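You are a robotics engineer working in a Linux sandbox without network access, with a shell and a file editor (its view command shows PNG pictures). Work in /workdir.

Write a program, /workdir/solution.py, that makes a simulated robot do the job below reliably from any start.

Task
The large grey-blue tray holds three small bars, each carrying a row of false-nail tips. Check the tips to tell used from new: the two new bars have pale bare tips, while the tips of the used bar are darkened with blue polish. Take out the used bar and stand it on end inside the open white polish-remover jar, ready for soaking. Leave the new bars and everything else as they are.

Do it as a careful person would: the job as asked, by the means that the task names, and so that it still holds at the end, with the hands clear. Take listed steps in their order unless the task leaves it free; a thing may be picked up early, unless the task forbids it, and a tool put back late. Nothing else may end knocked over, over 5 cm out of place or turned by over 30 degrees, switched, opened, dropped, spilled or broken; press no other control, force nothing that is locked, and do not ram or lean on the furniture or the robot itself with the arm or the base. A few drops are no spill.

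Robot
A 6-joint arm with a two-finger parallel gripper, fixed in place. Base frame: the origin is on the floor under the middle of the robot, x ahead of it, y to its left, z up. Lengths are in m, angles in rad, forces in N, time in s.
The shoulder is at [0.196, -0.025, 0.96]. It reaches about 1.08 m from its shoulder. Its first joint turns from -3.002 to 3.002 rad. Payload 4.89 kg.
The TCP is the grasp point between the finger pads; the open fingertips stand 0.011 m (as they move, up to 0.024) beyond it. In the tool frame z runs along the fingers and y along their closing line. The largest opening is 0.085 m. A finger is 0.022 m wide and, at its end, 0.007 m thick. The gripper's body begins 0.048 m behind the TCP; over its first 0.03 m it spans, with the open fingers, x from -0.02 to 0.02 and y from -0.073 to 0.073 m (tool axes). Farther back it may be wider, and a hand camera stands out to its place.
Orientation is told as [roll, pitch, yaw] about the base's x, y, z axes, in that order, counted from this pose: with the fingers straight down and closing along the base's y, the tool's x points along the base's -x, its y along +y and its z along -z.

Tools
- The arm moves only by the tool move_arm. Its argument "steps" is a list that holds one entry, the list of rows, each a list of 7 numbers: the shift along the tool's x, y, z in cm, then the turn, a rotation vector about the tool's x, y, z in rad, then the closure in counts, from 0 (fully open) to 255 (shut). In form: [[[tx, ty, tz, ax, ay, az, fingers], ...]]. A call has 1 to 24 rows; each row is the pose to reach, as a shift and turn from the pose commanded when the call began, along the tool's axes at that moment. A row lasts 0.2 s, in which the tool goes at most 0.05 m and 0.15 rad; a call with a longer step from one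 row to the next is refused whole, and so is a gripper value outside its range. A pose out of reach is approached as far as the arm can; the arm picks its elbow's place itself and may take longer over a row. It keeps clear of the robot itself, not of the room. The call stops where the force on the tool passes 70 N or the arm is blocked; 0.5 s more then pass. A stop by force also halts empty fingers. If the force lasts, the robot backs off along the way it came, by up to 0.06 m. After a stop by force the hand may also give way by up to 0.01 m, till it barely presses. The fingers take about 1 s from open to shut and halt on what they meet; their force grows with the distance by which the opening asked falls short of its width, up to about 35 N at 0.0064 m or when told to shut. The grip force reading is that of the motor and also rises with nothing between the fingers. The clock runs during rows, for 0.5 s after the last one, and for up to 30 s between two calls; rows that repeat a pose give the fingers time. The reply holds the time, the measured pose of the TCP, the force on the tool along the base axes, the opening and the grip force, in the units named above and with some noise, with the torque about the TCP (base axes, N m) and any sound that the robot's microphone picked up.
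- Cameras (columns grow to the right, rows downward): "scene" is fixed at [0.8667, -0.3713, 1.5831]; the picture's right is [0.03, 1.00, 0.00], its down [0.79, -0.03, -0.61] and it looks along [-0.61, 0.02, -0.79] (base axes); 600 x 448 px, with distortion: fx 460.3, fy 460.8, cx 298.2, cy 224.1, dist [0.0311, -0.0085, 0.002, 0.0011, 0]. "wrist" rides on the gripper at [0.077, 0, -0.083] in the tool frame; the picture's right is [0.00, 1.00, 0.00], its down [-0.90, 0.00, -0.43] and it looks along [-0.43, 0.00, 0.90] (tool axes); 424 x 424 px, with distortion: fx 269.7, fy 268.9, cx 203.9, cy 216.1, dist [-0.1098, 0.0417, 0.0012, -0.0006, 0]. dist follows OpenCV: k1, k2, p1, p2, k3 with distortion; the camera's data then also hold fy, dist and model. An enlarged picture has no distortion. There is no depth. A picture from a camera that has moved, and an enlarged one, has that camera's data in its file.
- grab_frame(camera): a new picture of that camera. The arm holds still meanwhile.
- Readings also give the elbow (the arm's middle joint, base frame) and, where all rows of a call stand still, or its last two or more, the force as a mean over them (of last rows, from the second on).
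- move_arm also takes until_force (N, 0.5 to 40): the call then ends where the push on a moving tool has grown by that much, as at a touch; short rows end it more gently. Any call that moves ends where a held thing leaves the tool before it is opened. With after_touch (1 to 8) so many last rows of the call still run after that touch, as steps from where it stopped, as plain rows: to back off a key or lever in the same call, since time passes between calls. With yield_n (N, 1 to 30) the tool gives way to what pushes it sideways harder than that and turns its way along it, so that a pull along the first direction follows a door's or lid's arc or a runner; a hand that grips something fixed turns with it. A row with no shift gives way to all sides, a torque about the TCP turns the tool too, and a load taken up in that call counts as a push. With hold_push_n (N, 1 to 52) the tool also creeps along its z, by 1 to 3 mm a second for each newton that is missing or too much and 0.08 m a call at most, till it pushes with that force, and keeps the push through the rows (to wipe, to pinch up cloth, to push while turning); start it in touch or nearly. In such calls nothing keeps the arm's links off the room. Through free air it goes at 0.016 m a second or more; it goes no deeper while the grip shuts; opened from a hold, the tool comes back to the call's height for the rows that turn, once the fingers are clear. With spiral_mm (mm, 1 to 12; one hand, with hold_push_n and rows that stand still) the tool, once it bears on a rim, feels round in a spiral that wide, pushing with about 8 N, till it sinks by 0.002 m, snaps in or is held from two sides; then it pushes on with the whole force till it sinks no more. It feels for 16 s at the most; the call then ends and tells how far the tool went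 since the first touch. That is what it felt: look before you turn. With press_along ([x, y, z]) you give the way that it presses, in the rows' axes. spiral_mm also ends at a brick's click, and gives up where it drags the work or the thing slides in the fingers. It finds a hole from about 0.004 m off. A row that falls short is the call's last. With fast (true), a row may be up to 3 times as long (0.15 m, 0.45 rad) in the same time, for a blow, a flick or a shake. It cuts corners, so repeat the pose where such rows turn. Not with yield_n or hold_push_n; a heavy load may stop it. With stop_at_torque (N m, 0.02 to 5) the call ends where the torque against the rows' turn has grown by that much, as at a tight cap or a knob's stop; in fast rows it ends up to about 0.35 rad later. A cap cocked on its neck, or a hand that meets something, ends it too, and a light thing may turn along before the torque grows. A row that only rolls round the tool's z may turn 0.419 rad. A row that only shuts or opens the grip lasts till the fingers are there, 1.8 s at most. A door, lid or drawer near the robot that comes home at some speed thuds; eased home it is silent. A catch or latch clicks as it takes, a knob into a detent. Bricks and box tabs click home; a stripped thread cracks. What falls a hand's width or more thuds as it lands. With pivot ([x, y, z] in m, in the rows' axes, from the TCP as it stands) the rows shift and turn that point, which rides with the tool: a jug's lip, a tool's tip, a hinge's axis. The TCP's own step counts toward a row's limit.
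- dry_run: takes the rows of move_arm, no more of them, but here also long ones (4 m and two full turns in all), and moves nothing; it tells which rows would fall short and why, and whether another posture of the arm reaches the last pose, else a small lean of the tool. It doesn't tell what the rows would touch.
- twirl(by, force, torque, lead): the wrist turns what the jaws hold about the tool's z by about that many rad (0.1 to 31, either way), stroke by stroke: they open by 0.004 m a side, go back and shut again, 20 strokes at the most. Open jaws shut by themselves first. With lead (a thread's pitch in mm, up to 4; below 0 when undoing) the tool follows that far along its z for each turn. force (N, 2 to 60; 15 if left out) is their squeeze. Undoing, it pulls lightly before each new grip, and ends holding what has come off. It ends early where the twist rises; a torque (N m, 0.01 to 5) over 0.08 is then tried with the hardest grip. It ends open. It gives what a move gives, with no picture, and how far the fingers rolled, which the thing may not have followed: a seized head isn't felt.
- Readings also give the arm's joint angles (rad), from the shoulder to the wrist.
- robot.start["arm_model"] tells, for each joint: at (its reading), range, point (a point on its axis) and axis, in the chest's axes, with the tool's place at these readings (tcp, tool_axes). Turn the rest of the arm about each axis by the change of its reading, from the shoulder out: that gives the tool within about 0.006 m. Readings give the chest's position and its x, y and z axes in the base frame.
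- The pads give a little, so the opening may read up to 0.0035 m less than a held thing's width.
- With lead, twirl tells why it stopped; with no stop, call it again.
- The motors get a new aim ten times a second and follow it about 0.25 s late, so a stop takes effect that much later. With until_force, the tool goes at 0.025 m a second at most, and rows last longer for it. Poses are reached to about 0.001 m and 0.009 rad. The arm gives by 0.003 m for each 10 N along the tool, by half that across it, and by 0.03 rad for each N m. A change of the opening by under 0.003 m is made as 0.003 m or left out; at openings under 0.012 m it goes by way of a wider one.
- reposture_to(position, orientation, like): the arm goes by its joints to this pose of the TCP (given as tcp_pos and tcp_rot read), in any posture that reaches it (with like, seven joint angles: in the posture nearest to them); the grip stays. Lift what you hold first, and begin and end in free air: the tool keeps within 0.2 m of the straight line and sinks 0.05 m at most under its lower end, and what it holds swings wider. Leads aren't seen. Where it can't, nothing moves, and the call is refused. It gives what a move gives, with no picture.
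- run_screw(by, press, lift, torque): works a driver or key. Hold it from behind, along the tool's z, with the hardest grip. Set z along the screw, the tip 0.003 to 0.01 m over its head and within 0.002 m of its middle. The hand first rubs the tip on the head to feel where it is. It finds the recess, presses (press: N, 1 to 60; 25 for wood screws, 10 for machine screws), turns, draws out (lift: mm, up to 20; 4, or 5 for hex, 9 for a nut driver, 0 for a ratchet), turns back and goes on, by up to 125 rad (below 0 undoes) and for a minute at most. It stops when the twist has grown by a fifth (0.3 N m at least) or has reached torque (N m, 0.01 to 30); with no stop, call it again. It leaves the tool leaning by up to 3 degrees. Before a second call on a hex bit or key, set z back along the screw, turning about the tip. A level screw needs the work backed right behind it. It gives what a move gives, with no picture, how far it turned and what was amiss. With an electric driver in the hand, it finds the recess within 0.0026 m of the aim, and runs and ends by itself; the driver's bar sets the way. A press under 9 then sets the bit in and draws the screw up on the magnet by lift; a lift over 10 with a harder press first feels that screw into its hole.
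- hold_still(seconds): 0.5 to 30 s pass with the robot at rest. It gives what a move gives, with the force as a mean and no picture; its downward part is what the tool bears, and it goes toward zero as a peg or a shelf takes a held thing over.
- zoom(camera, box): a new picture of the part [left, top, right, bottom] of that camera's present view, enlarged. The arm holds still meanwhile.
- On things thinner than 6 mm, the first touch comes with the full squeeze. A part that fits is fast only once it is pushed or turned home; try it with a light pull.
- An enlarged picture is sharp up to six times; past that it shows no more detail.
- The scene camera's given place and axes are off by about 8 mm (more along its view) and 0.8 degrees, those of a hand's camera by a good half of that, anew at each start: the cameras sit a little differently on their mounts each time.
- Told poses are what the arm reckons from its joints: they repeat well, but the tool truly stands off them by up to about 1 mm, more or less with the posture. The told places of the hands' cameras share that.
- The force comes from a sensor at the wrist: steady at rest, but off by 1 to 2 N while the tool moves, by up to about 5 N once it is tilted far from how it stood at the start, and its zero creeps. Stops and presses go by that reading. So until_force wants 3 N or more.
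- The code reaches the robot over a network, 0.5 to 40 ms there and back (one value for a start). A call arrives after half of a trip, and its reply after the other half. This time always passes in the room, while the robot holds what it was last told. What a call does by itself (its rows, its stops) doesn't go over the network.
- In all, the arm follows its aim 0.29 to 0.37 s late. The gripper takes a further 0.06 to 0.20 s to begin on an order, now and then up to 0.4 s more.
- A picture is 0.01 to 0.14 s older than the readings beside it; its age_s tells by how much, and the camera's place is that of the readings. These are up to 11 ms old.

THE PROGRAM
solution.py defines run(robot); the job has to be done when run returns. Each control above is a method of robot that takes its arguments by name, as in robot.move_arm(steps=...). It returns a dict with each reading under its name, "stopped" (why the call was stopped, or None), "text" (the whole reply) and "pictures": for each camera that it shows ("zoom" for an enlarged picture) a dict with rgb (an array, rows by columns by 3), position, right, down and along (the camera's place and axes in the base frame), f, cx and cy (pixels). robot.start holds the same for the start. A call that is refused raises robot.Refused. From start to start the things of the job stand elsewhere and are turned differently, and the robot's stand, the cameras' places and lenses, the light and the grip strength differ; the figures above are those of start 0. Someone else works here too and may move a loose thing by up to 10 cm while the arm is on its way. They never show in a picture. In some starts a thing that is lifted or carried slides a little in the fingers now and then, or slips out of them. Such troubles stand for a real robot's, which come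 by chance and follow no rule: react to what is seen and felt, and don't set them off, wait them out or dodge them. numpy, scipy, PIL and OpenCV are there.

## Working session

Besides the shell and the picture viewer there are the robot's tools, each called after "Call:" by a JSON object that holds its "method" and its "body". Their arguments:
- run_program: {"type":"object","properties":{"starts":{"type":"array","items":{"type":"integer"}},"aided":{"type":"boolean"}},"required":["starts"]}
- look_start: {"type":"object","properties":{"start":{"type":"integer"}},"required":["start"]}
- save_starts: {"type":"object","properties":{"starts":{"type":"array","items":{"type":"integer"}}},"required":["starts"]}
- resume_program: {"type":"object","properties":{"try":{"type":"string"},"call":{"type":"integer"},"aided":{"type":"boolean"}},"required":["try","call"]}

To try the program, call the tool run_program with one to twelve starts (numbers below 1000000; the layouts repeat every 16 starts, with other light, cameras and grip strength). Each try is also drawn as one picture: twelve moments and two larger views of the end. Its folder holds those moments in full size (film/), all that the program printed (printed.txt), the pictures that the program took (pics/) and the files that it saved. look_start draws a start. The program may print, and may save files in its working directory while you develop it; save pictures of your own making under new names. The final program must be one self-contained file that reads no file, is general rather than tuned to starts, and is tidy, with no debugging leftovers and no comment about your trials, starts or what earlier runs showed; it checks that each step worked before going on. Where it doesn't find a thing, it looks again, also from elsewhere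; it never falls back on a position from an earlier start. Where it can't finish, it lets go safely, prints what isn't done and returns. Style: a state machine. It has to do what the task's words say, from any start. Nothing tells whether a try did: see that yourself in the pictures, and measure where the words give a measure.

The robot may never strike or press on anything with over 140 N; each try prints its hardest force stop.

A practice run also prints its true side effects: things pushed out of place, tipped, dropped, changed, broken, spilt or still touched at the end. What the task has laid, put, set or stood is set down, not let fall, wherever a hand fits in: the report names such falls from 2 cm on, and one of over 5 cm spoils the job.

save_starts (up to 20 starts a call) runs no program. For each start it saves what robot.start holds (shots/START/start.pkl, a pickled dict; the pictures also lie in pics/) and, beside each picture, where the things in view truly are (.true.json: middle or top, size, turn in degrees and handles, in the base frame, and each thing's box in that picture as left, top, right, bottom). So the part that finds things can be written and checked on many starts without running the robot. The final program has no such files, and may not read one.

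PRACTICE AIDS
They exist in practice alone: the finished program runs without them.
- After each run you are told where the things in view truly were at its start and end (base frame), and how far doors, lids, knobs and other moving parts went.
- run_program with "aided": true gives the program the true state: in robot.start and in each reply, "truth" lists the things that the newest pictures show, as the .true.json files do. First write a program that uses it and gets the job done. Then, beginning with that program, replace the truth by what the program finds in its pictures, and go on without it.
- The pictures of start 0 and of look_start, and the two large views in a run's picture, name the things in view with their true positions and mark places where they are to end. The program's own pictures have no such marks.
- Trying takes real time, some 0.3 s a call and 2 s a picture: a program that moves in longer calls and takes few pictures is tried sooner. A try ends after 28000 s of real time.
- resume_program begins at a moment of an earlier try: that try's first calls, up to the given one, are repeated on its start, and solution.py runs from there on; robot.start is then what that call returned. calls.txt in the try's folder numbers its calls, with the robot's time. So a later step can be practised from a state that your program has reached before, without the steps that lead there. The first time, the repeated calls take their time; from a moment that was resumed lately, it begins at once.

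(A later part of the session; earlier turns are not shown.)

```bash
cd /workdir && sed -n 480,960p solution.py
```

```text
                row.append((ray, span))
            longest = max(longest, row, key=len)
        if len(longest) == len(TIPS):
            break
    if len(longest) < least:
        return None
    return Row(view, *map(np.array, zip(*longest)))


def calibrate(camera, rows):
    """Fit a level bar, and how the camera sits on the hand, to rows seen from several sides."""
    guess = rows[0].lying_bar()

    def settle(x):
        camera.correction = Pose(x[:3], turn(x[3:6]))
        return guess * level_pose(x[6:9], x[9])

    def residuals(x):
        bar = settle(x)
        offs = [row.misfit(bar)[0] for row in rows]
        return np.concatenate([x[:3] / 0.004, x[3:6] / 0.008,
                               *(off.mean(axis=0) / 0.0005 for off in offs),
                               *((off - off.mean(axis=0)).ravel() / 0.00015 for off in offs)])

    return settle(least_squares(residuals, np.zeros(10), x_scale=0.01, loss="soft_l1").x)


def fit_bar(rows, guess, sliding=False):
    """The bar's pose, free in all but the roll about its length, or only to slide on the level."""

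    def pose(x):
        if sliding:
            return Pose(guess.p + [x[0], x[1], 0], turn(x[4] * UP) @ guess.R)
        return guess * Pose(x[:3], turn([0, x[3], x[4]]))

    def residuals(x):
        misfits = [row.misfit(pose(x), TIP_BLOOM + x[5]) for row in rows]
        return np.concatenate([x[5:] / 0.01, *(off.ravel() / 0.00012 for off, _ in misfits),
                               *(size / 0.012 for _, size in misfits)])

    return pose(least_squares(residuals, np.zeros(6), x_scale=0.01, loss="soft_l1").x)


def disagreement(rows, bar):
    """How far the worst of the rows lies from a bar at this pose."""
    return max(np.linalg.norm(row.misfit(bar)[0], axis=1).mean() for row in rows)


def tips_shown(view, bar):
    """For each tip of a bar at this pose, the share of it that the view shows blue."""
    spots = TIPS[:, None] + np.linspace(-0.008, 0.008, 9)[:, None] * [0, 1, 0]
    return np.mean(view.sample(view.polish, bar(spots)) > 0.5, axis=1)


# ---------------------------------------------------------------- the used bar, its tips out of sight

def base_outline(view, bar):
    """Corners of the black base's outline in the view, and the outward normal of each side."""
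    pixels = view.project(bar(BEVELLED_BASE))
    corners = pixels[ConvexHull(pixels).vertices]
    return corners, unit((np.roll(corners, -1, axis=0) - corners)[:, ::-1] * [1, -1])


def across_outline(view, bar, offsets):
    """Pixels on lines that cross the base's outline outwards, and how light the view is there."""
    corners, normals = base_outline(view, bar)
    loop = np.vstack([corners, corners[0]])
    reached = np.r_[0, np.cumsum(np.linalg.norm(np.diff(loop, axis=0), axis=1))]
    stops = np.linspace(0, reached[-1], 72, endpoint=False)
    points = np.column_stack([np.interp(stops, reached, column) for column in loop.T])
    outward = normals[np.searchsorted(reached, stops, "right") - 1]
    scale = view.focal[0] / np.linalg.norm(bar.p - view.pose.p)
    pixels = (points[:, None] + scale * offsets[:, None] * outward[:, None]).astype(np.float32)
    return pixels, cv2.remap(view.lightness, pixels, None, cv2.INTER_LINEAR,
                             borderMode=cv2.BORDER_REPLICATE)


def outline_contrast(view, bar):
    """How much lighter the view is just outside the base of a bar at this pose than just inside."""
    _, lightness = across_outline(view, bar, np.array([-0.002, 0.002]))
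    steps = np.clip(np.diff(lightness), -0.6, 0.6)
    return np.nansum(steps) / max(np.isfinite(steps).sum(), len(steps) / 2)


def edge_pixels(view, bar, reach):
    """The steepest steps from dark to light within this reach of the base's outline."""
    pixels, lightness = across_outline(view, bar, np.linspace(-reach, reach, 41))
    steepest = np.gradient(np.exp(lightness / 2), axis=1).argmax(axis=1)
    return pixels[np.arange(len(pixels)), steepest][np.ptp(lightness, axis=1) > 0.3]


def fit_outline(views, guess, axis):
    """The bar's pose by the outline of its base, free to slide and turn square to the axis."""
    plane = axes_from(axis, guess.R[:, 0])

    def pose(x):
        return Pose(guess.p + plane[:, :2] @ x[:2], turn(axis * x[2] / BAR_HALF[0]) @ guess.R)

    def residuals(x, edges):
        offs = [x / 0.004]
        for view, pixels in zip(views, edges):
            corners, normals = base_outline(view, pose(x))
            offs.append(np.sum((pixels[:, None] - corners) * normals, axis=2).max(axis=1))
        return np.concatenate(offs)

    x = np.zeros(3)
    for reach in (0.012, 0.008, 0.005, 0.003):
        edges = [edge_pixels(view, pose(x), reach) for view in views]
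        x = least_squares(residuals, x, args=(edges,), x_scale=0.001, loss="soft_l1").x
    return pose(x)


def dimmed(view, tray, jar):
    """The view with nothing lighter than the tray's floor, and unknown where the jar is in the way."""
    floor = np.nanmedian(view.sample(view.lightness, level_grid(tray, TRAY_HALF - 0.04, 0.004)))
    result = copy.copy(view)
    result.lightness = np.minimum(view.lightness, floor + np.float32(0.05))
    result.lightness[view.silhouette(jar_body(jar)) > 0] = np.nan
    return result


def spot_bases(views, tray):
    """Level poses of the patches in the tray that best match the bar's black base."""
    cell, angles = 0.002, np.radians(np.arange(0, 180, 5))
    grid = level_grid(tray.shifted(3 * BAR_HALF[2] * UP), TRAY_HALF - TRAY_FLANGE, cell)
    seen = np.ma.masked_invalid([view.sample(view.lightness, grid) for view in views])
    lightness = np.ma.median(seen, axis=0).filled(seen.mean())
    scores = []
    for angle in angles:
        x, y, _ = np.moveaxis(level_grid(level_pose(np.zeros(3), -angle), (0.056, 0.056), cell), 2, 0)
        beyond = box_distance(np.abs(x) - BAR_HALF[0], np.abs(y) - BAR_HALF[1])
        inside, outside = beyond < 0, np.abs(beyond - 0.004) < 0.003
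        scores.append(cv2.filter2D(lightness, -1, outside / outside.sum() - inside / inside.sum()))
    scores = np.array(scores)
    peaks = np.argwhere(scores == ndimage.maximum_filter(scores, (15, 9, 9), mode="wrap"))
    return [Pose(grid[i, j], tray.R @ turn(angles[k] * UP))
            for k, i, j in sorted(peaks, key=lambda peak: -scores[tuple(peak)])[:5]]


def resting_on(floor, bar):
    return bar.shifted((floor - bar(BAR_OUTLINE)[:, 2].min()) * UP)


def fit_fallen_bar(views, rows, space, jar):
    """How well the used bar shows, and its pose, when it may lie on any of its sides.

    Where its tips do not show, it is only looked for where nothing else has been seen.
    """
    tray = space.tray
    views = [dimmed(view, tray, jar) for view in views]
    face_up = [fit_bar(rows, rows[0].lying_bar())] if rows else []
    fallen = []
    for place, roll in itertools.product(face_up + spot_bases(views, tray), FALLEN_ROLLS):
        rolled = Pose(place.p, axes_from(UP, place.R[:, 0]) @ turn([roll, 0, 0]))
        guess = resting_on(tray.p[2], rolled)
        if space.is_free(guess.p):
            fallen.append(fit_outline(views, guess, UP))

    def likeness(view, bar):
        facing = bar.local(view.pose.p)[2] > 0
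        return outline_contrast(view, bar) + 0.3 * facing * (tips_shown(view, bar).mean() - 0.3)

    bars = face_up + [bar for bar in fallen if space.is_free(bar.p)]
    scored = [(np.mean([likeness(view, bar) for view in views]), bar) for bar in bars]
    return best([(0.0, None), *scored])


# ---------------------------------------------------------------- the jar

def jar_rings(jar, *rings):
    """Points on level circles round the jar's axis, each given by its radius and height."""
    return np.array([jar + radius * heading(angle) + z * UP
                     for angle in np.linspace(0, 2 * np.pi, 24) for radius, z in rings])


def jar_body(jar):
    return jar_rings(jar, (JAR_RADIUS, 0), (JAR_RADIUS, JAR_SHOULDER), (RIM_OUTER, JAR_HEIGHT))


def ring_kernel(cell):
    """Answers to a bright ring of the rim's size round a darker mouth."""
    radius = np.linalg.norm(level_grid(LEVEL, (0.027, 0.027), cell), axis=-1)
    kernel = 0
    for middle, weight in (((RIM_INNER + RIM_OUTER) / 2, 1.0), (RIM_INNER - 0.0012, -0.55),
                           (RIM_OUTER + 0.0012, -0.45)):
        ring = np.exp(-0.5 * ((radius - middle) / 0.0006) ** 2)
        kernel = kernel + weight * ring / ring.sum()
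    return kernel


def find_rim(views, frame, half, cell):
    """How well the jar's rim shows over this part of the frame's plane, and the jar's foot."""
    grid = level_grid(frame.shifted(JAR_HEIGHT * UP), np.add(half, 0.027), cell)
    scores = []
    for view in views:
        white = view.sample(np.log(view.rgb.min(axis=2) + 40), grid)
        hidden = np.isnan(white)
        score = cv2.filter2D(np.where(hidden, 0, white), -1, ring_kernel(cell))
        whole = ndimage.distance_transform_edt(np.pad(~hidden, 1), cell)[1:-1, 1:-1] > 0.0255
        scores.append(score * whole)
    score = np.mean(scores, axis=0)
    index = np.unravel_index(np.argmax(score), score.shape)
    return score[index], grid[index] - JAR_HEIGHT * UP


def polish_in_mouth(view, jar):
    """Whether a good part of a blue tip shows in the jar's mouth."""
    mouth = jar + JAR_HEIGHT * UP
    facing = Pose(mouth + 0.004 * UP, axes_from(mouth - view.pose.p, heading(0.0)))
    grid = level_grid(facing, (RIM_INNER, RIM_INNER), 0.001)
    inside = np.linalg.norm(grid - facing.p, axis=-1) < RIM_INNER
    return np.sum(view.sample(view.polish, grid)[inside] > 0.5) > 30


# ---------------------------------------------------------------- the tray

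def tray_inset(x, y):
    """How far inside the tray's outline a point of the tray's frame lies."""
    return TRAY_CORNER - box_distance(np.abs(x) - TRAY_HALF[0] + TRAY_CORNER,
                                      np.abs(y) - TRAY_HALF[1] + TRAY_CORNER)


@functools.lru_cache
def outline_template(angle, cell):
    """The inward normals along the outline of a tray that is turned by this angle."""
    half = np.hypot(*TRAY_HALF)
    x, y, _ = np.moveaxis(level_grid(level_pose(np.zeros(3), -angle), (half, half), cell), 2, 0)
    normals = np.array(np.gradient(np.tanh(tray_inset(x, y) / (1.5 * cell))), np.float32)
    return normals / np.hypot(*normals).sum()


def fit_tray(views, guess, reach, angles, cell):
    """How well the tray shows within this reach and these turns of the guess, and its frame."""
    half = np.hypot(*TRAY_HALF)
    grid = level_grid(guess.shifted(TRAY_DEPTH * UP), (half + reach,) * 2, cell)
    slopes = np.zeros((2, *grid.shape[:2]), np.float32)
    for view in views:
        middle = view.sample(view.greenness, level_grid(guess, (0.08, 0.08), 0.004))
        if not np.isnan(middle).all():
            alike = (view.sample(view.greenness, grid) - np.nanmedian(middle)) / 0.1
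            slopes += np.nan_to_num(np.gradient(np.clip(alike, -1, 0.5))) / len(views)
    fits = []
    for angle in angles:
        score = sum(cv2.matchTemplate(slope, normals, cv2.TM_CCORR)
                    for slope, normals in zip(slopes, outline_template(angle, cell)))
        index = np.unravel_index(np.argmax(score), score.shape)
        shift = (index - (np.array(score.shape) - 1) / 2) * cell
        fits.append((score[index], guess * level_pose(np.r_[shift, 0], angle)))
    return best(fits)


def find_tray(view, row):
    """How well a tray shows round this row of tips, and its frame."""
    under = level_pose(row.lying_bar().p - BAR_HALF[2] * UP, 0.0)
    score, tray = fit_tray([view], under, 0.14, np.radians(np.arange(0, 180, 3)), 0.004)
    return score, fit_tray([view], tray, 0.012, np.radians(np.arange(-3, 3.5, 0.5)), 0.002)[1]


def facing_room(view, tray):
    """The tray's frame, turned so that its y axis points away from the pale wall beside it."""
    wall = level_grid(Pose(np.array([0, -WALL_FACE, 0.12]), turn([np.pi / 2, 0, 0])), (0.2, 0.1), 0.01)

    def paleness(frame):
        seen = view.sample(view.rgb.min(axis=2), frame(wall))
        seen = seen[~np.isnan(seen)]
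        return np.mean(seen) if frame.local(view.pose.p)[1] > -WALL_FACE and len(seen) > 20 else 0

    return max([tray, tray * level_pose(np.zeros(3), np.pi)], key=paleness)


# ---------------------------------------------------------------- everything else in the tray

def disc(width):
    return cv2.getStructuringElement(cv2.MORPH_ELLIPSE, (width, width))


def thing_mask(view, tray, known):
    """1 where a thing shows, 0 on bare tray, NaN where one of the known bodies is in the way.

    Things have sharp outlines; shadows and glare have soft ones.
    """
    hidden = np.max([view.silhouette(body) for body in known], axis=0)
    floor = np.nanmedian(view.sample(view.rgb, level_grid(tray, TRAY_HALF - 0.04, 0.004)), axis=(0, 1))
    tone = np.log(view.rgb / floor + 0.15)
    smooth = cv2.GaussianBlur(tone, (0, 0), 0.9)
    detail = cv2.GaussianBlur((smooth - cv2.GaussianBlur(tone, (0, 0), 2.5)) ** 2, (0, 0), 1.2)
    edges = (detail.sum(axis=2) > 0.06 ** 2).astype(np.uint8)
    off_colour = (smooth.mean(axis=2) < -0.35) | (smooth[..., 1] - smooth[..., 0] < -0.045)
    mask = edges | (off_colour & cv2.morphologyEx(edges, cv2.MORPH_CLOSE, disc(37)))
    unsure = cv2.dilate(hidden, disc(13))
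    mask = cv2.morphologyEx(mask & ~unsure, cv2.MORPH_CLOSE, disc(9))
    mask = cv2.erode(mask | unsure, disc(7))
    return np.where(unsure, np.nan, mask)


def carve(views, tray, jar, bar):
    """Heights, on the grid of Space, of the things that the views agree on, jar and bar aside."""
    levels = np.arange(0.003, 0.1, 0.004)
    ground = tray(np.stack([Space.X, Space.Y, np.zeros_like(Space.X)], axis=-1))
    known = [jar_body(jar), bar(BAR_OUTLINE)]
    seen = np.array([[view.sample(mask, ground + z * UP) for z in levels]
                     for view in views for mask in [thing_mask(view, tray, known)]])
    solid = ~np.any(seen < 0.5, axis=0) & (np.sum(seen >= 0.5, axis=0) >= 2)
    votes = np.cumsum(solid - 0.4, axis=0)
    height = np.where(votes.max(axis=0) > 0, levels[votes.argmax(axis=0)] + 0.002, 0)
    height[tray_inset(Space.X, Space.Y) < TRAY_FLANGE + 0.8 * TRAY_SLOPE] = 0
    return ndimage.grey_opening(height, 4)


# ---------------------------------------------------------------- planning

class Space:
    """Free room in and round the tray, whose frame has its y axis pointing away from the wall."""

    CELL = 0.002
    XS = np.arange(-0.2, 0.2, CELL)
    YS = np.arange(-0.16, 0.16, CELL)
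    ZS = np.arange(0.0, 0.13, CELL)
    X, Y = np.meshgrid(XS, YS, indexing="ij")

    def __init__(self, tray, kinematics, jar=None, clutter=0.0):
        self.tray, self.kinematics = tray, kinematics
        self.far_end = -np.sign(tray.local(kinematics.base)[0])
        inset = tray_inset(self.X, self.Y)
        height = TRAY_DEPTH * np.clip(1 - (inset - TRAY_FLANGE) / TRAY_SLOPE, 0, 1) * (inset > 0)
        height = np.maximum(height, clutter)
        if jar is not None:
            x, y, _ = tray.local(jar)
            radius = np.hypot(self.X - x, self.Y - y)
            height = np.maximum(height, np.select([radius < COLLAR_RADIUS, radius < JAR_RADIUS],
                                                  [JAR_HEIGHT, JAR_SHOULDER]))
        self.distance = ndimage.distance_transform_edt(self.ZS >= height[..., None], self.CELL)
        self.distance -= self.CELL / 2

    def direction(self, x, y, z):
        """A vector of the tray's frame, with x counted away from the robot."""
        return self.tray.R @ [x * self.far_end, y, z]

    def point(self, x, y, z):
        return self.tray.p + self.direction(x, y, z)

    def clearance(self, pose, spheres):
        """Least distance of spheres that ride with the pose from the things in the tray."""
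        points = self.tray.local(pose(spheres[:, :3]))
        index = (points - [self.XS[0], self.YS[0], 0]) / self.CELL
        distance = ndimage.map_coordinates(self.distance, index.T, order=1, mode="nearest")
        outside = np.linalg.norm(index - np.clip(index, 0, np.array(self.distance.shape) - 1), axis=1)
        return np.min(np.hypot(distance, outside * self.CELL) - spheres[:, 3])

    def is_free(self, point):
        return self.clearance(LEVEL, np.array([[*point, THING_MARGIN]])) > 0

    def arm_clearance(self, pose):
        """Least distance of arm and hand from the room; negative where the pose is out of reach."""
        arm = self.kinematics.spheres(pose)
        if arm is None:
            return -1.0
        spheres = np.vstack([arm, pose.carry(HAND_BULK)])
        x, y, _ = (self.tray.local(spheres[:, :3]) * [self.far_end, 1, 1]).T
        wall = box_distance(-WALL_END - x, np.abs(y + WALL_FACE + WALL_THICKNESS / 2) - WALL_THICKNESS / 2)
        return np.min(np.minimum(wall, TRAY_HALF[0] + END_GAP - x) - spheres[:, 3])

    def rate(self, pose, spheres):
        """Clearance as a multiple of the margins that are wanted; from 1 on a pose is usable."""
        room = self.arm_clearance(pose) / WALL_MARGIN
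        return min(room, self.clearance(pose, spheres) / THING_MARGIN) if room > 0 else room

    def rate_way(self, poses, spheres):
        return min(self.rate(pose, spheres) for start, goal in zip(poses, poses[1:])
                   for pose in self.kinematics.between(start, goal, np.linspace(0, 1, 14)))


def plan_way(space, start, goal, spheres):
    """Poses that lead to the goal: first up, then across, round the open side if need be."""
    enough = min(3.0, space.rate(goal, spheres), space.arm_clearance(start) / WALL_MARGIN) - 0.2
    ways = []
    for bulge, rise in itertools.product((0.0, 0.06, 0.12, 0.2), (0.0, 0.04, 0.08, 0.12, 0.16)):
        way = [start.shifted(rise * UP), goal]
        if bulge:
            middle, = space.kinematics.between(*way, [0.5])
            way.insert(1, middle.shifted(space.direction(0, bulge, bulge / 3)))
        ways.append((space.rate_way(way, spheres), way if rise else way[1:]))
        if ways[-1][0] >= enough:
            break
    rating, way = best(ways)
    if rating < min(0.5, enough):
        raise Halted("no free way")
    return way


def entry_ways(space, start):
    """Ways from the start, round the wall's end, to the open side of the tray; the safest first."""
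    height = max(start.p[2] - space.tray.p[2], 0.25)
    lobby = space.point(-0.2, 0.15, height)
    asides = [start.p + space.direction(*reach * heading(angle))
              for reach in (0.05, 0.1, 0.15) for angle in np.radians(np.arange(75, 196, 15))]
    lanes = [[]] + [[space.point(-WALL_END - gap, -0.08, height)] for gap in (0.08, 0.11, 0.14)]
    ways = [[start.p, lobby]] + [[start.p, aside, *lane, lobby] for aside in asides for lane in lanes]

    def risk(place):
        return np.exp(-max(space.arm_clearance(Pose(place, start.R)), -0.1) / 0.015)

    def cost(way):
        return sum(np.linalg.norm(b - a) * (0.02 + np.mean([risk(p) for p in np.linspace(a, b, 12)]))
                   for a, b in zip(way, way[1:]))

    return [[Pose(place, start.R) for place in way[1:]] for way in sorted(ways, key=cost)]


def viewing_pose(eye, aim, top):
    """Tool pose from which the hand's camera sees `aim` well clear of the fingers."""
    look = turn([0, 0.15 - CAMERA_PITCH, 0])
    R = axes_from(aim - eye, top) @ look.T
    return Pose(eye - R @ CAMERA_PLACE, R)


@dataclass
class Grasp:
    tool: Pose
    opening: float
    rating: float


def grasp_on(space, bar, sign, place, lean, cant=0.0, play=FINGER_PLAY):
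    """The grasp whose fingertips end beside `place` on the bar's axis, just above its underside.

    The camera stands out along the bar the way that `sign` says. The fingers point that way by
    `lean` from straight down, and sideways by `cant`.
    """
    along = sign * unit(bar.R[:, 0] * [1, 1, 0])
    R = turn(cant * along) @ axes_from(np.sin(lean) * along - np.cos(lean) * UP, along)
    span = bar(BAR_OUTLINE) @ R[:, 1]
    width = np.ptp(span)
    opening = width + 2 * play
    section = bar(BAR_OUTLINE * [0, 1, 1] + [sign * place, 0, 0])
    tips = bar([sign * place, 0, 0])
    tips[2] = (max(space.tray.p[2], section[:, 2].min() - 0.002) + FLOOR_GAP
               + PAD_HALF * abs(R[2, 0]) + (opening / 2 + FINGER_THICKNESS) * abs(R[2, 1]))
    tips += (span.min() + width / 2 - tips @ R[:, 1]) * R[:, 1] * [1, 1, 0]
    tool = Pose(tips - finger_reach(width) * R[:, 2], R)
    rating = space.rate(tool, hand_spheres(opening))
    if rating >= 1:
        rating = min(rating, space.arm_clearance(tool.shifted(HEADROOM * UP)) / WALL_MARGIN)
    return Grasp(tool, opening, rating)


def squared_up(bar, axis, width=None):
    """The bar turned the least way that puts a pair of its faces square to the axis.

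    With a width, only a pair that lies that far apart will do, and None means that none does.
    """
    along = unit(bar.R[:, 0] - (bar.R[:, 0] @ axis) * axis)
    poses = [Pose(bar.p, turn(k * np.pi / 2 * along) @ axes_from(axis, along)) for k in range(4)]
    poses = [pose for pose in poses
             if width is None or abs(np.ptp(pose(BAR_OUTLINE) @ axis) - width) < 0.0035]
    return min(poses, key=lambda pose: angle_of(pose.R.T @ bar.R), default=None)


def pinched(tool, bar, width=None):
    """The bar's pose in the tool's frame once the pads have shut on it, or None."""
    closing = np.array([0.0, 1.0, 0.0])
    held = squared_up(tool.inverse() * bar, closing, width)
    if held is None:
        return None
    span = held(BAR_OUTLINE) @ closing
    return held.shifted(-(span.min() + span.max()) / 2 * closing)


def end_grasp(space, bar):
    """The best leaning grasp on an end of the bar, from which it can be stood up in the jar."""
    length = HELD_LENGTH + 0.004 * abs(bar.R[2, 1])  # on its side, a pad must cover the first tip
    grasps = []
    for sign, degrees in itertools.product((1, -1), (36, 31, 42)):
        lean = np.radians(degrees)
        grasp = grasp_on(space, bar, sign, length - BAR_HALF[0] - PAD_HALF * np.cos(lean), lean)
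        grasps.append((min(grasp.rating, 2.5) - 0.02 * abs(degrees - 36), grasp))
    return best(grasps)[1]


def carrying_grasps(space, bar):
    """Usable grasps anywhere on the bar, the best first; canted only where there is no other."""
```

```bash
cd /workdir && sed -n 960,1400p solution.py
```

```text
    """Usable grasps anywhere on the bar, the best first; canted only where there is no other."""
    for cants in ((0,), (-6, 6), (-11, 11)):
        grasps = []
        for sign, place, lean, cant, play in itertools.product(
                (1, -1), np.linspace(-0.04, 0.04, 11), range(-40, 41, 8), cants, (FINGER_PLAY, 0.003)):
            grasp = grasp_on(space, bar, sign, place, np.radians(lean), np.radians(cant), play)
            if grasp.rating >= 1:
                merit = min(grasp.rating, 2.0) - 12 * abs(place) - 0.01 * abs(lean - 8) + 150 * play
                grasps.append((merit, grasp))
        if grasps:
            break
    return [grasp for _, grasp in sorted(grasps, key=lambda entry: -entry[0])]


def loaded_spheres(held, opening):
    return np.vstack([hand_spheres(opening), held.carry(BAR_SPHERES)])


def resting_places(space, bar):
    """Free places where the bar can lie level, the nearest first."""
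    steps = np.arange(-0.15, 0.151, 0.01)
    moves = itertools.product(steps, steps, np.radians(np.arange(-90, 91, 10)))
    lying = resting_on(space.tray.p[2], squared_up(bar, UP))
    for dx, dy, angle in sorted(moves, key=lambda move: np.hypot(*move[:2]) + 0.03 * abs(move[2])):
        place = Pose(lying.p + [dx, dy, 0], turn(angle * UP) @ lying.R)
        x, y, _ = space.tray.local(place.p)
        if tray_inset(x, y) > 0.05 and space.clearance(place, BAR_SPHERES) > 0.008:
            yield place


def carry_height(space, start, goal, spheres):
    """The least lift at which hand and bar pass freely from start to goal, or None."""
    for lift in (0.012, 0.03, 0.06, 0.095):
        if space.rate_way([start.shifted(lift * UP), goal.shifted(lift * UP)], spheres) >= 0.9:
            return lift
    return None


@dataclass
class Shift:
    grasp: Grasp
    goal: Pose
    lift: float


def plan_shift(space, bar):
    """How to bring the bar to a place where one of its ends is free, or None."""
    grasps = carrying_grasps(space, bar)[:12]
    for place in resting_places(space, bar) if grasps else ():
        if end_grasp(space, place).rating < 2.3:
            continue
        for grasp in grasps:
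            held = pinched(grasp.tool, bar)
            goal = place * held.inverse()
            swing = abs(space.kinematics.roll(goal) - space.kinematics.roll(grasp.tool))
            if swing < 2.0 and space.rate(goal, hand_spheres(grasp.opening)) >= 1:
                lift = carry_height(space, grasp.tool, goal, loaded_spheres(held, grasp.opening))
                if lift:
                    return Shift(grasp, goal, lift)
    return None


def upright_pose(held, jar, bearing, height):
    """Tool pose that stands the held bar over the jar's axis, its foot this high over the tray.

    The hand's body then lies from the jar in the direction `bearing`.
    """
    down = held.R[:, 0] * np.sign(held.p @ held.R[:, 0])
    foot = held([0, 0, 0.001]) + BAR_HALF[0] * down
    R = axes_from(-UP, -heading(bearing)) @ axes_from(down, np.array([0.0, 0.0, 1.0])).T
    return Pose(jar + height * UP - R @ foot, R)


def seated_height(held):
    """How low the bar's foot can go: to the jar's floor, or till the pads all but touch the rim."""
    pose = upright_pose(held, np.zeros(3), 0.0, 0.0)
    pads = pose([[x, 0, finger_reach(2 * BAR_HALF[1])] for x in (-PAD_HALF, PAD_HALF)])
    return max(JAR_FLOOR, JAR_HEIGHT + FLOOR_GAP - pads[:, 2].min())


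def rate_insertion(space, held, jar, bearing):
    tool = upright_pose(held, jar, bearing, seated_height(held))
    body = hand_spheres(RELEASE_OPENING)
    return min(space.rate(tool, body[body[:, 2] < -0.04]),
               space.arm_clearance(tool.shifted(0.1 * UP)) / WALL_MARGIN)


def insertion_bearing(space, held, jar):
    """The side from which the hand best holds the bar over the jar, or None."""
    x, y, _ = space.direction(-0.5, 0.9, 0)
    sides = [(0.0, None)]
    for off in np.radians(np.arange(-100, 101, 10)):
        rating = rate_insertion(space, held, jar, np.arctan2(y, x) + off)
        if rating >= 1:
            sides.append((min(rating, 3) - 0.3 * abs(off), np.arctan2(y, x) + off))
    return best(sides)[1]


# ---------------------------------------------------------------- the job

class Job:
    """The state machine: each state is a method that returns the next state, or None at the end."""

    # Where the hand's camera looks from and which way is up in its picture, in the tray's frame.
    VIEWPOINTS = [((0.0, 0.15, 0.31), (0, 1, 0)), ((-0.03, 0.29, 0.21), (0, 1, 0)),
                  ((-0.2, 0.21, 0.23), (-1, 1, 0)), ((-0.22, 0.04, 0.27), (-1, 0, 0)),
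                  ((-0.12, -0.08, 0.29), (0, -1, 0)), ((0.045, -0.07, 0.28), (0, -1, 0))]
    MOST_VISITS = {"locate_tray": 4, "enter": 3, "align": 24, "give_up": 1}
    USUAL_VISITS = 12
    HOVER = JAR_HEIGHT + 0.010
    OVER_JAR = JAR_HEIGHT + 0.035
    NUDGES = (0.0, 0.003, -0.003)  # along the camera's view, where the aim is least sure

    def __init__(self, robot):
        self.robot = robot
        self.arm = Arm(robot)
        self.scene, self.wrist = Camera(robot, "scene"), Camera(robot, "wrist")
        self.calibrated = False
        self.tray = self.space = self.jar = self.bar = self.missed = None
        self.grasp = self.shift = self.held = self.bearing = None
        self.clutter = 0.0
        self.rim_touches = 0
        self.trouble = "the tray was not found"

    def run(self):
        state, visits = self.locate_tray, collections.Counter()
        while state:
            name = state.__name__
            visits[name] += 1
            if visits[name] > self.MOST_VISITS.get(name, self.USUAL_VISITS):
                state = self.give_up
                continue
            try:
                state = state()
            except (Halted, self.robot.Refused, ValueError, cv2.error) as error:
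                self.trouble = f"the step '{name}' failed ({error})"
                state = self.recover if self.calibrated else self.locate_tray

    def fail(self, trouble, state):
        self.trouble = trouble
        return state

    # ------------------------------------------------------------ helpers

    def update_space(self):
        self.space = Space(self.tray, self.arm.kinematics, self.jar, self.clutter)

    def travel(self, goal):
        if self.arm.holding:
            spheres, speed = loaded_spheres(self.held, self.arm.opening), 0.1
        else:
            spheres, speed = hand_spheres(self.arm.opening), 0.15
        for pose in plan_way(self.space, self.arm.pose, goal, spheres):
            self.arm.move(pose, speed)

    def look_round(self):
        """Views of the tray from each viewpoint that the arm can safely take."""
        for eye, top in self.VIEWPOINTS:
            pose = viewing_pose(self.space.point(*eye), self.space.point(0, 0, 0.01),
                                self.space.direction(*top))
            if self.space.arm_clearance(pose) > WALL_MARGIN:
                self.travel(pose)
                yield self.wrist.grab()

    def row_in_tray(self, view):
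        for box in spot_polish(view):
            ray = view.pose.R @ view.directions(box.mean(axis=0))
            x, y, _ = self.tray.local(view.pose.p + ray * (self.tray.p - view.pose.p)[2] / ray[2])
            row = tray_inset(x, y) > -0.02 and find_row(self.wrist.zoom(view, box))
            if row:
                return row
        return None

    def close_up(self, view, bar):
        return self.wrist.zoom(view, view.project(bar(BAR_OUTLINE * [1.2, 1.6, 2.0])))

    def mouth_of(self, view, jar):
        return self.wrist.zoom(view, view.project(jar_rings(jar, (0.04, JAR_HEIGHT))))

    def refit_tray(self, views, rows):
        floor = calibrate(self.wrist, rows).p[2] - BAR_HALF[2] if rows else self.tray.p[2]
        score, tray = fit_tray(views, Pose(np.r_[self.tray.p[:2], floor], self.tray.R), 0.06,
                               np.radians(np.arange(-6, 6.5, 0.5)), 0.0015)
        if score > TRAY_SCORE:
            self.tray = tray
            self.update_space()

    def measure_jar(self, view):
        """The jar's foot, from a close look where it was or else wherever a rim shows; or None."""
        _, elsewhere = find_rim([view], self.tray, TRAY_HALF - 0.04, 0.001)
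        for guess in (self.jar, elsewhere):
            score, jar = find_rim([self.mouth_of(view, guess)], Pose(guess, self.tray.R),
                                  (0.012, 0.012), 0.0004)
            if score > CLOSE_RIM_SCORE:
                return jar
        return None

    def measure_held(self, view):
        """The bar's pose in the tool's frame, by its tips or else by its outline; or None."""
        tool = self.arm.pose
        close = self.close_up(view, tool * self.held)
        row = find_row(close)
        if row:
            return tool.inverse() * fit_bar([row], tool * self.held)
        bar = fit_outline([close], tool * self.held, tool.R[:, 1])
        return tool.inverse() * bar if outline_contrast(close, bar) > CLOSE_OUTLINE_SCORE else None

    def upright(self, height):
        """Tool pose that stands the bar over the jar, aimed a little aside after a touch."""
        aside = self.NUDGES[self.rim_touches % len(self.NUDGES)] * heading(self.bearing)
        return upright_pose(self.held, self.jar + aside, self.bearing, height)

    def set_down(self, tool):
        self.arm.feel(tool)
        self.bar = tool * self.held
        self.arm.set_opening(self.grasp.opening)
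        self.arm.rise(0.1)

    # ------------------------------------------------------------ states

    def locate_tray(self):
        """Find the tray by the polish in it; failing that, lift the hand and look again."""
        for camera in (self.scene, self.wrist):
            view, finds = camera.grab(), []
            for box in spot_polish(view)[:6]:
                row = find_row(camera.zoom(view, box), least=1)
                score, tray = find_tray(view, row) if row else (0.0, None)
                if score > TRAY_SCORE and 0.4 < np.linalg.norm(tray.p - self.arm.kinematics.base) < 1.0:
                    finds.append(((len(row.rays) > 2, score), tray))
                    if len(row.rays) > 2:
                        break
            if finds:
                self.tray = facing_room(view, best(finds)[1])
                self.update_space()
                return self.enter
        self.arm.rise(0.06)
        return self.locate_tray

    def enter(self):
        """Bring the hand to the tray's open side; after a touch, keep wider of the wall's end."""
        ways = entry_ways(self.space, self.arm.pose)
        way = next((way for way in ways if self.arm.can_reach(way)), None)
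        if way is None:
            return self.fail("there is no way to the tray", self.give_up)
        for goal in way:
            start = self.arm.pose
            poses = self.arm.kinematics.between(start, goal, np.linspace(0, 1, 12))
            tight = min(map(self.space.arm_clearance, poses)) < 0.06
            try:
                self.arm.move(goal, **({"speed": 0.025, "until_force": 8} if tight else {}))
            except Halted:
                self.arm.move(start, 0.05)
                self.tray = self.tray.shifted(self.space.direction(-0.02, 0, 0))
                self.update_space()
                return self.fail("the way to the tray is blocked", self.enter)
        return self.survey

    def survey(self):
        """Look at the tray from all round and find the used bar, the jar and what else is there."""
        views, rows = [], []
        for view in self.look_round():
            views.append(view)
            rows += filter(None, [self.row_in_tray(view)])
            if not self.calibrated:
                self.refit_tray(views, rows)
        score, jar = find_rim(views, self.tray, TRAY_HALF - 0.04, 0.001)
        if score < RIM_SCORE:
            return self.fail("the jar was not found", self.survey)
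        self.jar = jar
        if not rows and sum(polish_in_mouth(view, jar) for view in views) > 1:
            return self.finish
        if self.calibrated:
            self.update_space()
            score, bar = fit_fallen_bar(views, rows, self.space, jar)
            found = score > BAR_SCORE
        else:
            bar = calibrate(self.wrist, rows) if rows else None
            found = len(rows) > 1 and disagreement(rows, bar) < 0.003
        if not found:
            return self.fail("the used bar was not found", self.survey)
        self.bar, self.calibrated = bar, True
        self.clutter = carve(views, self.tray, jar, bar)
        self.update_space()
        return self.plan

    def plan(self):
        """Choose a grasp on an end of the bar or, if both are hemmed in, how to move it first."""
        self.grasp, self.shift = end_grasp(self.space, self.bar), None
        if self.grasp.rating < 1:
            self.shift = plan_shift(self.space, self.bar)
            if not self.shift:
                return self.fail("there is no room to grasp the used bar", self.survey)
            self.grasp = self.shift.grasp
        return self.approach

    def approach(self):
        """Come down over the bar, checking from afar and from close by that nothing has moved."""
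        self.travel(self.grasp.tool.shifted(0.1 * UP))
        self.arm.set_opening(self.grasp.opening)
        view = self.wrist.grab()
        score, jar = find_rim([view], self.tray, TRAY_HALF - 0.04, 0.001)
        if score > CLOSE_RIM_SCORE and np.linalg.norm(jar - self.jar) > 0.008:
            return self.fail("the jar has been moved", self.recover)
        row = find_row(self.close_up(view, self.bar))
        if row:
            bar = fit_bar([row], self.bar, sliding=True)
            if np.linalg.norm(bar.p - self.bar.p) > 0.004 or angle_of(bar.R.T @ self.bar.R) > 0.07:
                return self.fail("the used bar has been moved", self.recover)
            self.grasp.tool = bar * self.bar.inverse() * self.grasp.tool
            self.bar = bar
        self.arm.move(self.grasp.tool.shifted(0.1 * UP), 0.05)
        if self.arm.feel(self.grasp.tool.shifted(0.02 * UP)) > 0.004:
            return self.fail("something is in the hand's way", self.recover)
        confirmed = self.missed is not None and np.linalg.norm(self.missed - self.bar.p) < 0.003
        if not confirmed and tips_shown(self.wrist.grab(), self.bar).min() < 0.5:
            self.missed = self.bar.p
            return self.fail("the used bar has been moved", self.recover)
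        return self.grip

    def grip(self):
        if self.arm.feel(self.grasp.tool) > 0.004:
            return self.fail("something is in the fingers' way", self.recover)
        if self.arm.stopped:
            self.arm.rise(FLOOR_GAP, 0.02)
        self.arm.set_opening(0.0)
        self.held = pinched(self.arm.pose, self.bar, self.arm.opening)
        if self.held is None:
            self.arm.set_opening(self.grasp.opening)
            return self.fail("the fingers missed the used bar", self.recover)
        self.bar = self.arm.pose * self.held
        return self.move_aside if self.shift else self.stand_up

    def move_aside(self):
        """Carry the bar low to where one of its ends can be grasped."""
        self.arm.rise(self.shift.lift, 0.05)
        self.arm.move(self.shift.goal.shifted(self.shift.lift * UP), 0.05)
        self.set_down(self.shift.goal)
        return self.plan

    def stand_up(self):
        """Lift the bar and turn it on end over the jar."""
        self.bearing = insertion_bearing(self.space, self.held, self.jar)
        if self.bearing is None:
            return self.fail("there is no room for the hand beside the jar", self.put_back)
        self.travel(self.upright(self.OVER_JAR))
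        return self.align

    def align(self):
        """Measure the bar in the fingers and the jar under it, until they are in line."""
        if not self.arm.holding:
            return self.fail("the used bar slipped out", self.recover)
        view = self.wrist.grab()
        held = self.measure_held(view)
        self.held = held or self.held
        if not held or seated_height(held) > JAR_FLOOR + 0.015:
            return self.fail("the used bar has slid too far in the fingers", self.put_back)
        jar = self.measure_jar(view)
        if jar is None:
            return self.fail("the jar has been moved", self.seek_jar)
        moved = np.linalg.norm(jar - self.jar) > 0.008
        self.jar = jar
        if moved:
            self.update_space()
        if moved or rate_insertion(self.space, self.held, jar, self.bearing) < 0.5:
            return self.stand_up
        goal = self.upright(self.HOVER)
        step = self.arm.pose.inverse() * goal
        in_line = np.linalg.norm(step(self.held.p) - self.held.p) < 0.003 and angle_of(step.R) < 0.035
        self.arm.move(goal, 0.05)
        return self.insert if in_line else self.align

    def seek_jar(self):
        views = list(itertools.islice(self.look_round(), 4))
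        score, jar = find_rim(views, self.tray, TRAY_HALF - 0.04, 0.001)
        if score < RIM_SCORE:
            return self.fail("the jar was not found", self.seek_jar)
        self.jar = jar
        self.update_space()
        return self.stand_up

    def insert(self):
        """Lower the bar into the jar; it is in when it has gone down and the jar hides its tips."""
        above = self.arm.pose
        left = self.arm.feel(self.upright(seated_height(self.held)))
        if not self.arm.holding:
            return self.fail("the used bar slipped out", self.recover)
        if left < 0.006 and np.median(tips_shown(self.wrist.grab(), self.arm.pose * self.held)) < 0.3:
            return self.release
        self.rim_touches += 1
        self.arm.move(above.shifted((self.OVER_JAR - self.HOVER) * UP), 0.03)
        return self.fail("the used bar did not go into the jar", self.align)

    def release(self):
        self.arm.set_opening(RELEASE_OPENING)
        self.arm.move(self.arm.pose.shifted(0.03 * (UP - self.arm.pose.R[:, 2])), 0.05)
        self.arm.rise(0.06)
        return self.verify

    def verify(self):
        if polish_in_mouth(self.mouth_of(self.wrist.grab(), self.jar), self.jar):
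            return self.finish
        return self.fail("the used bar does not show in the jar", self.recover)

    def finish(self):
        print("Done: the used bar stands on end in the jar.")

    def put_back(self):
        """Lay the held bar down again, as near as there is room to where it lay."""
        for place in resting_places(self.space, self.bar):
            tool = place * self.held.inverse()
            if self.space.rate(tool.shifted(0.008 * UP), hand_spheres(self.grasp.opening)) >= 1:
                self.travel(tool.shifted(0.1 * UP))
                self.set_down(tool)
                return self.recover
        return self.fail("there is no room to lay the used bar down", self.seek_jar)

    def recover(self):
        """Get clear of the tray, lay down what is held, and start over with a look round."""
        self.arm.rise(max(0.01, self.tray.p[2] + 0.14 - self.arm.pose.p[2]), 0.05)
        if self.arm.holding:
            return self.put_back
        self.arm.set_opening(FULL_OPENING)
        return self.survey

    def give_up(self):
        trouble = self.trouble
        with contextlib.suppress(Halted, self.robot.Refused):
            if self.arm.holding:
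                self.put_back()
            if self.calibrated:
                self.recover()
        print(f"Not done: the used bar is not standing in the jar, as {trouble}.")


def run(robot):
    Job(robot).run()
```

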